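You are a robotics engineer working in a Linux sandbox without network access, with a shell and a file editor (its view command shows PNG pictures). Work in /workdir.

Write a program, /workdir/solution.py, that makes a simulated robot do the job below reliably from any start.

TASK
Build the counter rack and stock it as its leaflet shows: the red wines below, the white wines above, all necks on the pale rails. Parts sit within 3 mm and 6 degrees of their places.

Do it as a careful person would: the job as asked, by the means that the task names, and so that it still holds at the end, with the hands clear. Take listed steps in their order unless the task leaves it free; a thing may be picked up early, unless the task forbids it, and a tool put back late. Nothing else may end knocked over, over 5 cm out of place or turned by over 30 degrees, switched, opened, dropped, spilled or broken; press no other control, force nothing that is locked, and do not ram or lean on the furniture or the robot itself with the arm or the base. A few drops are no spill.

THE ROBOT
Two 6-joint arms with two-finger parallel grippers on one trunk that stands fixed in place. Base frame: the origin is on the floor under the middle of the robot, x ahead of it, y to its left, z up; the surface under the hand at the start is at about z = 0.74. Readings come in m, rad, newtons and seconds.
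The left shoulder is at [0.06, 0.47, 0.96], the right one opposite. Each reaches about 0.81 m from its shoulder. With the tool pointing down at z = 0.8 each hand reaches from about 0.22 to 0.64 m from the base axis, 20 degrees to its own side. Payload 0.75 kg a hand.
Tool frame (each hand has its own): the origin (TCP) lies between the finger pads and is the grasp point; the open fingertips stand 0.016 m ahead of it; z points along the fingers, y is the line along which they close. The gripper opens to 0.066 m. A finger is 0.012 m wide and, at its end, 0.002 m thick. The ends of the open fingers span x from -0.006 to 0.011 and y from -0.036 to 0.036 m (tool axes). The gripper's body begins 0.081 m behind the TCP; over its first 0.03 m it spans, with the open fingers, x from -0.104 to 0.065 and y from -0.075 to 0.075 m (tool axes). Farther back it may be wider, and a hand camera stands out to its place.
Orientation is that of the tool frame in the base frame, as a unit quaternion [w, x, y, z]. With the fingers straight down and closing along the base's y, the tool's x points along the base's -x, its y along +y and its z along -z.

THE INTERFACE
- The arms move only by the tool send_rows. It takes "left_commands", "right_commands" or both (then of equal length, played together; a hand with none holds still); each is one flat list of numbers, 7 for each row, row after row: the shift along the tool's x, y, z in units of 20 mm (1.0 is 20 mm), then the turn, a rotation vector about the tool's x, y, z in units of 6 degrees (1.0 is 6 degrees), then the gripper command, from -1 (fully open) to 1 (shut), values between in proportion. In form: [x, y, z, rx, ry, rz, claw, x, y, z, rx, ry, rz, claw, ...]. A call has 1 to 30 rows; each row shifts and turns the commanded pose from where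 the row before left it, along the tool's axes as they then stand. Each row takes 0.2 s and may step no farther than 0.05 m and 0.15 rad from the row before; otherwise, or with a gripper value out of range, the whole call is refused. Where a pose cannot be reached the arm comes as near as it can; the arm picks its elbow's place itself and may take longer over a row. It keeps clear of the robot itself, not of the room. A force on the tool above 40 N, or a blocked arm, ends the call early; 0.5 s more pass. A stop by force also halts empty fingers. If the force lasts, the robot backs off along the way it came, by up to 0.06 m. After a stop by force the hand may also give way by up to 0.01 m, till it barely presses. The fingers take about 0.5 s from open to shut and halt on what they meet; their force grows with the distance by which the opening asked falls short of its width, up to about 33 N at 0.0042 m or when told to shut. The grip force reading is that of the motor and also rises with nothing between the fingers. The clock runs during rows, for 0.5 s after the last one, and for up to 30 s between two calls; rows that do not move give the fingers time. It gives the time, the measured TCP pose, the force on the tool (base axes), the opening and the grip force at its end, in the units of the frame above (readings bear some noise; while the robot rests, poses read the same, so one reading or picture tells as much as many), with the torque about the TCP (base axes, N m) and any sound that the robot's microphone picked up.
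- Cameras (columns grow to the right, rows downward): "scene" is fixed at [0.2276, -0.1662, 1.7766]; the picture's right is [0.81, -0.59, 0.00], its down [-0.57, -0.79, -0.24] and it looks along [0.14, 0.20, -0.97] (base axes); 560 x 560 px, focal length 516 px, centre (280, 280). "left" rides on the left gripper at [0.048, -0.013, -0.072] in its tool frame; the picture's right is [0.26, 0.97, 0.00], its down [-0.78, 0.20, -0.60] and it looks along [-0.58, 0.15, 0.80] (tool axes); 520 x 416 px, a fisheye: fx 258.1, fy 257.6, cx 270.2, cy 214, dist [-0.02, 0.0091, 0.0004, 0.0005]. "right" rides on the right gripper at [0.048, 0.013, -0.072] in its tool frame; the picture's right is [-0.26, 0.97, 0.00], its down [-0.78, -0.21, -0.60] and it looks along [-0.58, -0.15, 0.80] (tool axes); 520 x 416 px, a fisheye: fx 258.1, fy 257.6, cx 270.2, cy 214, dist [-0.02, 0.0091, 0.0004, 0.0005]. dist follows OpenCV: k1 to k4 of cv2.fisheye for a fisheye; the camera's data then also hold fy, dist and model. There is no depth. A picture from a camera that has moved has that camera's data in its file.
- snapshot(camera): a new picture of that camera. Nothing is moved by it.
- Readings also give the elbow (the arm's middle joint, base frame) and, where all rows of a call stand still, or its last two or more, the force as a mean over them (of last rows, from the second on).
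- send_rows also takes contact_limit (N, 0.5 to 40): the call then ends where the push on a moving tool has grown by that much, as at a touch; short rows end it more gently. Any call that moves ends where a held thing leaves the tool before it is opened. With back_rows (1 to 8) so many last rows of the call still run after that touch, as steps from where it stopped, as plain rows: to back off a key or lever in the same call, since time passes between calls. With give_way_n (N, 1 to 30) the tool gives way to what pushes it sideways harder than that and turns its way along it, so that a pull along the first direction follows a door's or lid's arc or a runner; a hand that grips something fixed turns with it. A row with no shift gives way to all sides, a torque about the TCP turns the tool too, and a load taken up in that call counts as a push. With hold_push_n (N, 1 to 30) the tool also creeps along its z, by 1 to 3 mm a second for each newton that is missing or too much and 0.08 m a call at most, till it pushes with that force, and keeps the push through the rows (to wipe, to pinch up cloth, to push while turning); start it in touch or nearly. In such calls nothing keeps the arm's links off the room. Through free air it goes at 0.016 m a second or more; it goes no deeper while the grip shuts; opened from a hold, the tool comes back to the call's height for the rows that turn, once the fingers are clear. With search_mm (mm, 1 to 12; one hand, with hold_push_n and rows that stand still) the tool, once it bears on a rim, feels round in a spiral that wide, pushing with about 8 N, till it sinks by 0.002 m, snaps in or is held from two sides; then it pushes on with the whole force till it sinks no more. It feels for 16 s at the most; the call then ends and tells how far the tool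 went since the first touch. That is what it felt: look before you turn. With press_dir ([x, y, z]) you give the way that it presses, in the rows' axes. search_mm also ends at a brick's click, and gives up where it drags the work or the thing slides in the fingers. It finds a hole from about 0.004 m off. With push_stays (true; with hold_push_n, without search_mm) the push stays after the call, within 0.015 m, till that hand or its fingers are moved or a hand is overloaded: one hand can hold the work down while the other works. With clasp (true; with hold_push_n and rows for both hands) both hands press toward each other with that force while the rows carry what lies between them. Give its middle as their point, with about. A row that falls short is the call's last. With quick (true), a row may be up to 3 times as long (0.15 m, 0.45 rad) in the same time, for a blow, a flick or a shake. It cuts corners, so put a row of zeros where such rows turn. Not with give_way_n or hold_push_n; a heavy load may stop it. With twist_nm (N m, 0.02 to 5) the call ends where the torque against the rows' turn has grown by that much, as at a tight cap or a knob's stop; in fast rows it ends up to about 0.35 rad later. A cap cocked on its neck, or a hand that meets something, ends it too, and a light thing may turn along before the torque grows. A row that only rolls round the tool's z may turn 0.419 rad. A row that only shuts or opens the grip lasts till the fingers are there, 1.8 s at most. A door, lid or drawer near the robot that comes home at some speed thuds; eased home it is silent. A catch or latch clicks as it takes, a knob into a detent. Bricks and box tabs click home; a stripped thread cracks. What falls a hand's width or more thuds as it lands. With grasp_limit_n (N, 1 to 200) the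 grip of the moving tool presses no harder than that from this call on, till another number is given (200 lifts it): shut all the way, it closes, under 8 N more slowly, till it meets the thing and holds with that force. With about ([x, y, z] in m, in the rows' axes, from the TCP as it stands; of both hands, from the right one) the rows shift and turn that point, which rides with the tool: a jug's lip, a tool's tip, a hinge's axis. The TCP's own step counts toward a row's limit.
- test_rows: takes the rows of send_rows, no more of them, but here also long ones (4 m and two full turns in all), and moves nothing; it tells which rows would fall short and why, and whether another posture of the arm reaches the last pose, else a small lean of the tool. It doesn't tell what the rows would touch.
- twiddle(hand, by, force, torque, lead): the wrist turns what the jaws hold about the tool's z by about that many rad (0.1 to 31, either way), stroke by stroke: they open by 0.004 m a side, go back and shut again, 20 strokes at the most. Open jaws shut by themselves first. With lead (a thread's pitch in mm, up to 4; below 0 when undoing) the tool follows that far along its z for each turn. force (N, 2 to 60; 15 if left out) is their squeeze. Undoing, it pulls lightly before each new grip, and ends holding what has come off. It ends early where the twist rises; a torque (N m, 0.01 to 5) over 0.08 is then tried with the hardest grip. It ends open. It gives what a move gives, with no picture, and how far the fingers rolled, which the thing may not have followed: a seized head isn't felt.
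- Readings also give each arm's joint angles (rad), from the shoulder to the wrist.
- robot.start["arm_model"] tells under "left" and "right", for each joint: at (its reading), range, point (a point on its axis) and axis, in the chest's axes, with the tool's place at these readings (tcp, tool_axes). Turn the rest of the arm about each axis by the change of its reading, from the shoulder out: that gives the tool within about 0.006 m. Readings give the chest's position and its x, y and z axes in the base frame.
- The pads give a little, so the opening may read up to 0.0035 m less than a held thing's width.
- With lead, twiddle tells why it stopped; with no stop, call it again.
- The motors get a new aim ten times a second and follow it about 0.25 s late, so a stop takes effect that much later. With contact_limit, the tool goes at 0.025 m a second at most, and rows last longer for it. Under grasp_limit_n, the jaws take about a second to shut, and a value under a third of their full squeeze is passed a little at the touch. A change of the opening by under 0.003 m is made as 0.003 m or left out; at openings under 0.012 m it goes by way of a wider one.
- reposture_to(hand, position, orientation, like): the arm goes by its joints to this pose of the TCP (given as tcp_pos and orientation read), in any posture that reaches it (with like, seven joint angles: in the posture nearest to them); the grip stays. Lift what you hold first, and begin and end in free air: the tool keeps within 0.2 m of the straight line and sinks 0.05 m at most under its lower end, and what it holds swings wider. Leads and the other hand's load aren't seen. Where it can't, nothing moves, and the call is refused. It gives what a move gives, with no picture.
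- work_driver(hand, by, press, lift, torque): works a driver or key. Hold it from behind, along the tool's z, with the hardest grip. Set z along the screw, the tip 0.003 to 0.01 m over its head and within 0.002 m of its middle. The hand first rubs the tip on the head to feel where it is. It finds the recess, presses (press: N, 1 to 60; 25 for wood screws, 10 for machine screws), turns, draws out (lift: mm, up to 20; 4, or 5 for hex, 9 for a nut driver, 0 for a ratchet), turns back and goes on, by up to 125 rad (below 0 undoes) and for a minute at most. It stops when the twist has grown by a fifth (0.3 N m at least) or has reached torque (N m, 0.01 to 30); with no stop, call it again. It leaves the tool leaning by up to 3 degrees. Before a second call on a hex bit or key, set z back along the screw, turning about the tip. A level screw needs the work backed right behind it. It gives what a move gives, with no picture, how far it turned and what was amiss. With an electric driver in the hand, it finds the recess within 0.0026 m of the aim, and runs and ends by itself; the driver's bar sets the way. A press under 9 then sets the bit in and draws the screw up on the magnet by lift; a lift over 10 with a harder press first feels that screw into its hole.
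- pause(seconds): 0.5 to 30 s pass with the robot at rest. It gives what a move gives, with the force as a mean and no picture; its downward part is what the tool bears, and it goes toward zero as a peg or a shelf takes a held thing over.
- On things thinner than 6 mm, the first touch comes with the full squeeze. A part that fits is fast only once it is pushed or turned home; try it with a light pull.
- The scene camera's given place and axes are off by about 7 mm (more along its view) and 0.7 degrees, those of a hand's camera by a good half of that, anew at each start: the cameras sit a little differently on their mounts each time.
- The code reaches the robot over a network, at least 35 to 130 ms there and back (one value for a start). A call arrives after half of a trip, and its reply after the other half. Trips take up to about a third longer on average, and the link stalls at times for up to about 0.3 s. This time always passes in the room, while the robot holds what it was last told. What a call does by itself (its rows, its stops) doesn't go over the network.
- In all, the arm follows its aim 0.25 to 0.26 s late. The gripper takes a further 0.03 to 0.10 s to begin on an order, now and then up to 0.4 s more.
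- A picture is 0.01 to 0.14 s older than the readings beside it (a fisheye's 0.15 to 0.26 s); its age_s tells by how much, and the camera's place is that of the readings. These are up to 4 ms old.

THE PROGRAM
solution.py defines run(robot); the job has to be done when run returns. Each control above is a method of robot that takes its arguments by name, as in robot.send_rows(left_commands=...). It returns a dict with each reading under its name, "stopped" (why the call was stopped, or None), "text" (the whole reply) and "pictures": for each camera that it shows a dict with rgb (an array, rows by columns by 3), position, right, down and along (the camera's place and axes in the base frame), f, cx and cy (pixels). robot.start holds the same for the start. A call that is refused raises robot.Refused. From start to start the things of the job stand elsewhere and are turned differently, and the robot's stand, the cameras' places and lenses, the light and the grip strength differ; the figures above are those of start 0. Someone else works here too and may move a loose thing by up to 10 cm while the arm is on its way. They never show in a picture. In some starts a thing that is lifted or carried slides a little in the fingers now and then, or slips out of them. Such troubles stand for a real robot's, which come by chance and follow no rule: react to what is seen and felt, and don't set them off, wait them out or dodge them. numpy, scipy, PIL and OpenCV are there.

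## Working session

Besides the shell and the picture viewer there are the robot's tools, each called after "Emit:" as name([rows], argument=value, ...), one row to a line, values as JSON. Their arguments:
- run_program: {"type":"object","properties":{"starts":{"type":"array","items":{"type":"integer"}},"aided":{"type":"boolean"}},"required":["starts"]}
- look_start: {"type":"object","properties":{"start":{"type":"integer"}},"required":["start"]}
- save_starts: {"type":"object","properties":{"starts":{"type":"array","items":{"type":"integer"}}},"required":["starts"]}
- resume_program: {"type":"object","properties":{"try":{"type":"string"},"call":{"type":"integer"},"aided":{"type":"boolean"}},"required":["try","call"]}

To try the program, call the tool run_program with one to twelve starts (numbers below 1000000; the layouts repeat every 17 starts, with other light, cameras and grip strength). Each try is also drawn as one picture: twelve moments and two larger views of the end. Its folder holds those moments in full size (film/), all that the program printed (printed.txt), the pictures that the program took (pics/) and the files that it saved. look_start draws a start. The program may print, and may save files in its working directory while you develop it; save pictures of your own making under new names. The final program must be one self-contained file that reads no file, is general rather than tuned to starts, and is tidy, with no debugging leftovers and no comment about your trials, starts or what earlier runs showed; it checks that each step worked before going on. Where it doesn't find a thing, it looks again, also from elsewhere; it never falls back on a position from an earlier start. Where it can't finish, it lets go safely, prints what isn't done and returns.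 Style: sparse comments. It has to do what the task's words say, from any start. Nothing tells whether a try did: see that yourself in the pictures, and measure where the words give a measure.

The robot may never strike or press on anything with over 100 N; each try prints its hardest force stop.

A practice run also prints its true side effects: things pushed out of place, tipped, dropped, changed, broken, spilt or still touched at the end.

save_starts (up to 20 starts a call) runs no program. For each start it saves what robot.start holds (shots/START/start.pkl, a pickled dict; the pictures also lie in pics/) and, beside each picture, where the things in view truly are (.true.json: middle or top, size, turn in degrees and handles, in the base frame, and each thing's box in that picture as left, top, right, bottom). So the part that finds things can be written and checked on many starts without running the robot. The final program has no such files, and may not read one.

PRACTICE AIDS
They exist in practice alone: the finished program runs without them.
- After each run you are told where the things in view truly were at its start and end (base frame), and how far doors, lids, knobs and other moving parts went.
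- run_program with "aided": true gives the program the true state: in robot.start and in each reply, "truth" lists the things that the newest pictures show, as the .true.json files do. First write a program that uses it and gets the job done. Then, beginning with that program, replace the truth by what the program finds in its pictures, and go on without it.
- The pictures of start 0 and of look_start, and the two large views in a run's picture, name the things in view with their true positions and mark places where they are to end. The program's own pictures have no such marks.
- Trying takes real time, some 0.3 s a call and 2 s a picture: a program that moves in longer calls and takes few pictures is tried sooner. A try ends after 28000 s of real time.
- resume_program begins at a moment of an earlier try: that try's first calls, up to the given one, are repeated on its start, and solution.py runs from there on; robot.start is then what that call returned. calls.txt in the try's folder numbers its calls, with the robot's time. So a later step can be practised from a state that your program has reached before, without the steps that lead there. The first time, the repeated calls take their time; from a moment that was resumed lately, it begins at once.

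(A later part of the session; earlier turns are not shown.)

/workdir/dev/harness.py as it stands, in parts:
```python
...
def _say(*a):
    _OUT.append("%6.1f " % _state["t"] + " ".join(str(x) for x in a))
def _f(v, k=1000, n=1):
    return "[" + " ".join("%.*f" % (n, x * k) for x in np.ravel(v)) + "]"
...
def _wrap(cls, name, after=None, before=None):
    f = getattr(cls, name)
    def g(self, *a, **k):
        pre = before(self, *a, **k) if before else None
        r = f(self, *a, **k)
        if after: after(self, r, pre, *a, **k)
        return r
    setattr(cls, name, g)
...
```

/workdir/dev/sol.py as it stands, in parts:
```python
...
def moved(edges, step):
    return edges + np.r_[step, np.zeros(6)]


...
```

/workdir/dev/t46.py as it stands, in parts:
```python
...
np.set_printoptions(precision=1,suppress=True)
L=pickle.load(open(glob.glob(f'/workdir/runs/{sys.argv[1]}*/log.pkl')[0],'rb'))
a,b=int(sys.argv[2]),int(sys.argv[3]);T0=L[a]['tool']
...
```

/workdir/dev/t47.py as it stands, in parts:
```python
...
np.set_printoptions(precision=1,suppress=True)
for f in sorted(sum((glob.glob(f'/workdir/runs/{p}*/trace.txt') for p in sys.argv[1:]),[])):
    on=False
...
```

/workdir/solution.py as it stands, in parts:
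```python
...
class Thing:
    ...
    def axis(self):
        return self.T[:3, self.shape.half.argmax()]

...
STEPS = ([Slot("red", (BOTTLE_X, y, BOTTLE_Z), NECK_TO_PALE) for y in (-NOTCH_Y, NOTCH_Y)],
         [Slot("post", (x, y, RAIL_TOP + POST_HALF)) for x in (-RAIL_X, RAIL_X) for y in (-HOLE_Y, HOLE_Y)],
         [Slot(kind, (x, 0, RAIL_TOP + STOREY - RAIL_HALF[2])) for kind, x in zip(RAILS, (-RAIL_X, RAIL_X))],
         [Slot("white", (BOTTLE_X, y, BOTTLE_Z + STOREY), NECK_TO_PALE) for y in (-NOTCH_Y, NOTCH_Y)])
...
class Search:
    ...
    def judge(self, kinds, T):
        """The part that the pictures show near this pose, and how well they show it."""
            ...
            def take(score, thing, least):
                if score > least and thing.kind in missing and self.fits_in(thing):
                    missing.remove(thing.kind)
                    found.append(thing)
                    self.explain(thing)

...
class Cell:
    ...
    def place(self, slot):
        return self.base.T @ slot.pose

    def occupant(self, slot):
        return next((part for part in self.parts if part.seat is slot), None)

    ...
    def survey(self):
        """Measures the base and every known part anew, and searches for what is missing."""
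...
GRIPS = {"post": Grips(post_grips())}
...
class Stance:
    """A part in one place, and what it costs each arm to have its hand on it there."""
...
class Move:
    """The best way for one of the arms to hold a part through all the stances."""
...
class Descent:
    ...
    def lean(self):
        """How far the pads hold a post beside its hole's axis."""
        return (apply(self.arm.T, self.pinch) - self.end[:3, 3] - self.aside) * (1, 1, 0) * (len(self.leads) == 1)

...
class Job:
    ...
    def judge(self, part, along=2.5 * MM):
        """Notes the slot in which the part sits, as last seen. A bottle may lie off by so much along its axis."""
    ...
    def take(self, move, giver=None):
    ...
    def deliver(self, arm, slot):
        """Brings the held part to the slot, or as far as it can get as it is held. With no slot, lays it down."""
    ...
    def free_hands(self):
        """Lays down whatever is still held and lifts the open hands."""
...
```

```bash
cd /workdir/dev && cat >> harness.py <<'E'
_wrap(Descent, "rest", lambda self, r, pre: _say("  RESTED %.1f" % (self.height * 1000), "lean", _f(self.lean[:2])))
E
cat > exp2.py <<'E'
def _exp(robot):
    job = Job(robot); cell = job.cell
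    cell.survey()
    rng = np.random.default_rng(int(abs(robot.start["left_tcp_pos"][0]) * 1e6))
    costs0 = GRIPS["post"].costs.copy()
    tilts = np.repeat(np.arange(-90, 91, 6), 2)
    posts = [p for p in cell.parts if p.kind == "post"]
    posts = sorted(posts, key=lambda p: abs(p.axis[2]))[:3]
    done = 0
    for k in range(60):
        if done >= 22: break
        part = posts[k % 3]
        empty = [s for s in STEPS[1] if not cell.occupant(s)]
        slot = empty[rng.integers(len(empty))]
        GRIPS["post"].costs = costs0 + (0 if rng.random() < 0.6 else 3 * ((tilts - rng.choice([-60, -40, 55, 65])) / 25) ** 2)
        move = Move(cell.arms, Stance(cell, part, part.T, "take"), Stance(cell, part, cell.place(slot), "seat"))
        if move.cost > 25: continue
        try:
            job.take(move); job.deliver(move.arm, slot); done += 1
        except Trouble as t:
            print("trouble after", done, t); job.free_hands(); cell.survey()
            for p in cell.parts: job.judge(p)
            posts = sorted([p for p in cell.parts if p.kind == "post"], key=lambda p: p.seat is None)[:3]
    print("done", done)
_run = _exp
E
./build.sh dev && cat exp2.py >> ../solution.py && cat build.sh
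```

```text
#!/bin/bash
# build.sh [dev|final]: dev/sol.py always; solution.py with or without the harness
cd /workdir; cat dev/src/*.py > dev/sol.py
[ "$1" = dev ] && cat dev/sol.py dev/harness.py > solution.py
[ "$1" = final ] && cp dev/sol.py solution.py
python -m pyflakes dev/sol.py 2>/dev/null; python -m py_compile dev/sol.py
```

Emit:
run_program(starts=[47,45,22,36,37], aided=true)

```text
start 47: the program ran to its end; ended at 691 s after 511 calls; force stops 0; side effects: none; picture: runs/025_start47/film.png
truly, at the start (base frame, m): brass rack post middle [0.542, -0.022, 0.785], turned -118.0 degrees; brass rack post middle [0.535, -0.171, 0.785], turned -75.0 degrees; brass rack post middle [0.307, -0.105, 0.785], turned 20.0 degrees; brass rack post middle [0.499, -0.162, 0.785], turned -131.0 degrees; pale neck rail middle [0.584, -0.125, 0.764], turned -90.0 degrees; dark body rail middle [0.584, 0.125, 0.764], turned -90.0 degrees; sealed red quarter bottle middle [0.415, 0.245, 0.775], turned 90.0 degrees; sealed red quarter bottle middle [0.415, 0.333, 0.775], turned 90.0 degrees; sealed white quarter bottle middle [0.415, -0.245, 0.775], turned 90.0 degrees; sealed white quarter bottle middle [0.415, -0.333, 0.775], turned 90.0 degrees; bottle rack base middle [0.419, 0.0, 0.77], turned -90.0 degrees; counter rack work board middle [0.459, 0.0, 0.751], turned -90.0 degrees
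truly, at the end (base frame, m): brass rack post middle [0.565, 0.063, 0.759], turned 6.0 degrees; brass rack post middle [0.521, -0.055, 0.775], turned 74.0 degrees; brass rack post middle [0.494, -0.148, 0.766], turned 65.0 degrees; brass rack post middle [0.522, -0.2, 0.759], turned -149.0 degrees; pale neck rail middle [0.588, -0.125, 0.764], turned -90.0 degrees; dark body rail middle [0.586, 0.125, 0.764], turned -89.0 degrees; sealed red quarter bottle middle [0.415, 0.245, 0.776], turned 90.0 degrees; sealed red quarter bottle middle [0.415, 0.333, 0.776], turned 90.0 degrees; sealed white quarter bottle middle [0.415, -0.245, 0.776], turned 90.0 degrees; sealed white quarter bottle middle [0.415, -0.333, 0.776], turned 90.0 degrees; chocolate carton middle [0.384, 0.745, 0.75], turned -90.0 degrees; sealed tea tin middle [0.504, 0.745, 0.751], turned -90.0 degrees
trouble after 10 the rack is not as it was
trouble after 10 the post part is not where it should be
Traceback (most recent call last):
  File "solution.py", line 2154, in run
    _run(_Robot(robot))
    ~~~~^^^^^^^^^^^^^^^
  File "solution.py", line 2172, in _exp
    part = posts[k % 3]
           ~~~~~^^^^^^^
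IndexError: list index out of range

sim 691 s, real 705 s, looks 210, troubles 2

start 45: the program ran to its end; ended at 403 s after 299 calls; force stops 0; side effects: none; picture: runs/025_start45/film.png
truly, at the start (base frame, m): brass rack post middle [0.359, -0.165, 0.785], turned 31.0 degrees; brass rack post middle [0.549, 0.017, 0.785], turned -39.0 degrees; brass rack post middle [0.431, 0.131, 0.785], turned -95.0 degrees; brass rack post middle [0.361, -0.421, 0.749], turned -10.0 degrees; pale neck rail middle [0.543, -0.183, 0.764], turned -120.0 degrees; dark body rail middle [0.546, 0.228, 0.764], turned 73.0 degrees; sealed red quarter bottle middle [0.365, 0.245, 0.775], turned 90.0 degrees; sealed red quarter bottle middle [0.365, 0.333, 0.775], turned 90.0 degrees; sealed white quarter bottle middle [0.365, -0.245, 0.775], turned 90.0 degrees; sealed white quarter bottle middle [0.365, -0.333, 0.775], turned 90.0 degrees; bottle rack base middle [0.369, 0.0, 0.77], turned -90.0 degrees; counter rack work board middle [0.409, 0.0, 0.751], turned -90.0 degrees; counter rack leaflet middle [0.739, 0.059, 0.873], turned -91.0 degrees
truly, at the end (base frame, m): brass rack post middle [0.359, -0.165, 0.785], turned 32.0 degrees; brass rack post middle [0.421, -0.067, 0.771], turned 3.0 degrees; brass rack post middle [0.633, 0.03, 0.749], turned -1.0 degrees; brass rack post middle [0.317, 0.018, 0.799], turned -169.0 degrees; pale neck rail middle [0.543, -0.183, 0.764], turned -120.0 degrees; dark body rail middle [0.546, 0.228, 0.764], turned 73.0 degrees; sealed red quarter bottle middle [0.365, 0.245, 0.776], turned 90.0 degrees; sealed red quarter bottle middle [0.365, 0.333, 0.776], turned 90.0 degrees; sealed white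 quarter bottle middle [0.365, -0.245, 0.776], turned 90.0 degrees; sealed white quarter bottle middle [0.365, -0.333, 0.776], turned 90.0 degrees; chocolate carton middle [0.334, 0.745, 0.75], turned -90.0 degrees; sealed tea tin middle [0.454, 0.745, 0.751], turned -90.0 degrees
trouble after 6 the rack is not as it was
Traceback (most recent call last):
  File "solution.py", line 2154, in run
    _run(_Robot(robot))
    ~~~~^^^^^^^^^^^^^^^
  File "solution.py", line 2172, in _exp
    part = posts[k % 3]
           ~~~~~^^^^^^^
IndexError: list index out of range

sim 403 s, real 411 s, looks 122, troubles 1

start 22: the program ran to its end; ended at 687 s after 442 calls; force stops 0; side effects: none; picture: runs/025_start22/film.png
truly, at the start (base frame, m): brass rack post middle [0.386, 0.321, 0.749], turned 173.0 degrees; brass rack post middle [0.499, -0.061, 0.785], turned -108.0 degrees; brass rack post middle [0.476, 0.047, 0.785], turned 136.0 degrees; brass rack post middle [0.433, -0.265, 0.785], turned -105.0 degrees; pale neck rail middle [0.56, -0.198, 0.764], turned -112.0 degrees; dark body rail middle [0.532, 0.188, 0.764], turned 75.0 degrees; sealed red quarter bottle middle [0.365, 0.145, 0.775], turned 90.0 degrees; sealed red quarter bottle middle [0.365, 0.233, 0.775], turned 90.0 degrees; sealed white quarter bottle middle [0.365, -0.345, 0.775], turned 90.0 degrees; sealed white quarter bottle middle [0.365, -0.433, 0.775], turned 90.0 degrees; bottle rack base middle [0.369, -0.1, 0.77], turned -90.0 degrees; counter rack work board middle [0.409, -0.1, 0.751], turned -90.0 degrees; counter rack leaflet middle [0.754, -0.034, 0.873], turned -86.0 degrees
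truly, at the end (base frame, m): brass rack post middle [0.282, -0.108, 0.799], turned -19.0 degrees; brass rack post middle [0.318, -0.053, 0.771], turned 156.0 degrees; brass rack post middle [0.316, 0.016, 0.818], turned -93.0 degrees; brass rack post middle [0.38, -0.173, 0.812], turned -67.0 degrees; pale neck rail middle [0.56, -0.198, 0.764], turned -112.0 degrees; dark body rail middle [0.532, 0.188, 0.764], turned 75.0 degrees; sealed red quarter bottle middle [0.365, 0.145, 0.776], turned 90.0 degrees; sealed red quarter bottle middle [0.365, 0.233, 0.776], turned 90.0 degrees; sealed white quarter bottle middle [0.365, -0.345, 0.776], turned 90.0 degrees; sealed white quarter bottle middle [0.365, -0.433, 0.776], turned 90.0 degrees; chocolate carton middle [0.334, 0.645, 0.75], turned -90.0 degrees
trouble after 7 the rack is not as it was
trouble after 7 the rack is not as it was
trouble after 7 the post part is not where it should be
trouble after 7 the post part is not where it should be
Traceback (most recent call last):
  File "solution.py", line 2154, in run
    _run(_Robot(robot))
    ~~~~^^^^^^^^^^^^^^^
  File "solution.py", line 2172, in _exp
    part = posts[k % 3]
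           ~~~~~^^^^^^^
IndexError: list index out of range

sim 686 s, real 668 s, looks 177, troubles 4

start 36: the program ran to its end; ended at 788 s after 695 calls; force stops 0; side effects: rack post on the floor; picture: runs/025_start36/film.png
truly, at the start (base frame, m): brass rack post middle [0.265, -0.104, 0.785], turned -17.0 degrees; brass rack post middle [0.36, -0.295, 0.785], turned -77.0 degrees; brass rack post middle [0.569, -0.088, 0.785], turned 31.0 degrees; brass rack post middle [0.501, -0.481, 0.785], turned -153.0 degrees; pale neck rail middle [0.562, -0.327, 0.764], turned 95.0 degrees; dark body rail middle [0.534, -0.025, 0.764], turned -90.0 degrees; sealed red quarter bottle middle [0.365, 0.095, 0.775], turned 90.0 degrees; sealed red quarter bottle middle [0.365, 0.183, 0.775], turned 90.0 degrees; sealed white quarter bottle middle [0.365, -0.395, 0.775], turned 90.0 degrees; sealed white quarter bottle middle [0.365, -0.483, 0.775], turned 90.0 degrees; bottle rack base middle [0.369, -0.15, 0.77], turned -90.0 degrees; counter rack work board middle [0.409, -0.15, 0.751], turned -90.0 degrees; counter rack leaflet middle [0.77, -0.05, 0.873], turned -105.0 degrees
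truly, at the end (base frame, m): brass rack post middle [0.26, -0.114, 0.759], turned -180.0 degrees; brass rack post middle [0.281, -0.195, 0.812], turned 37.0 degrees; brass rack post middle [0.496, -0.165, 0.759], turned -43.0 degrees; pale neck rail middle [0.562, -0.327, 0.764], turned 95.0 degrees; dark body rail middle [0.534, -0.025, 0.764], turned -90.0 degrees; sealed red quarter bottle middle [0.365, 0.095, 0.776], turned 90.0 degrees; sealed red quarter bottle middle [0.365, 0.183, 0.776], turned 90.0 degrees; sealed white quarter bottle middle [0.365, -0.395, 0.776], turned 90.0 degrees; sealed white quarter bottle middle [0.365, -0.483, 0.776], turned 90.0 degrees; chocolate carton middle [0.334, 0.595, 0.75], turned -90.0 degrees; sealed tea tin middle [0.454, 0.595, 0.751], turned -90.0 degrees
trouble after 14 the post part is not where it should be
trouble after 15 the post part is not where it should be
Traceback (most recent call last):
  File "solution.py", line 2154, in run
    _run(_Robot(robot))
    ~~~~^^^^^^^^^^^^^^^
  File "solution.py", line 2172, in _exp
    part = posts[k % 3]
           ~~~~~^^^^^^^
IndexError: list index out of range

sim 788 s, real 871 s, looks 292, troubles 2

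start 37: the program ran to its end; ended at 785 s after 577 calls; force stops 0; side effects: none; picture: runs/025_start37/film.png
truly, at the start (base frame, m): brass rack post middle [0.598, 0.184, 0.785], turned 130.0 degrees; brass rack post middle [0.586, -0.413, 0.785], turned -38.0 degrees; brass rack post middle [0.361, -0.187, 0.785], turned -8.0 degrees; brass rack post middle [0.351, -0.044, 0.785], turned -156.0 degrees; pale neck rail middle [0.634, -0.225, 0.764], turned -90.0 degrees; dark body rail middle [0.634, 0.025, 0.764], turned -90.0 degrees; sealed red quarter bottle middle [0.465, 0.145, 0.775], turned 90.0 degrees; sealed red quarter bottle middle [0.465, 0.233, 0.775], turned 90.0 degrees; sealed white quarter bottle middle [0.465, -0.345, 0.775], turned 90.0 degrees; sealed white quarter bottle middle [0.465, -0.433, 0.775], turned 90.0 degrees; bottle rack base middle [0.469, -0.1, 0.77], turned -90.0 degrees; counter rack work board middle [0.509, -0.1, 0.751], turned -90.0 degrees
truly, at the end (base frame, m): brass rack post middle [0.518, -0.046, 0.812], turned 149.0 degrees; brass rack post middle [0.518, -0.089, 0.797], turned -10.0 degrees; brass rack post middle [0.388, -0.207, 0.819], turned -173.0 degrees; brass rack post middle [0.17, -0.121, 0.055], turned 89.0 degrees; pale neck rail middle [0.634, -0.225, 0.764], turned -90.0 degrees; dark body rail middle [0.634, 0.025, 0.764], turned -90.0 degrees; sealed red quarter bottle middle [0.465, 0.145, 0.776], turned 90.0 degrees; sealed red quarter bottle middle [0.465, 0.233, 0.776], turned 90.0 degrees; sealed white quarter bottle middle [0.465, -0.345, 0.776], turned 90.0 degrees; sealed white quarter bottle middle [0.465, -0.433, 0.776], turned 90.0 degrees;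 chocolate carton middle [0.434, 0.645, 0.75], turned -90.0 degrees; sealed tea tin middle [0.554, 0.645, 0.751], turned -90.0 degrees
trouble after 10 the rack is not as it was
trouble after 11 the post part is not where it should be
trouble after 11 the post part is not where it should be
Traceback (most recent call last):
  File "solution.py", line 2154, in run
    _run(_Robot(robot))
    ~~~~^^^^^^^^^^^^^^^
  File "solution.py", line 2172, in _exp
    part = posts[k % 3]
           ~~~~~^^^^^^^
IndexError: list index out of range

sim 785 s, real 836 s, looks 239, troubles 3
```

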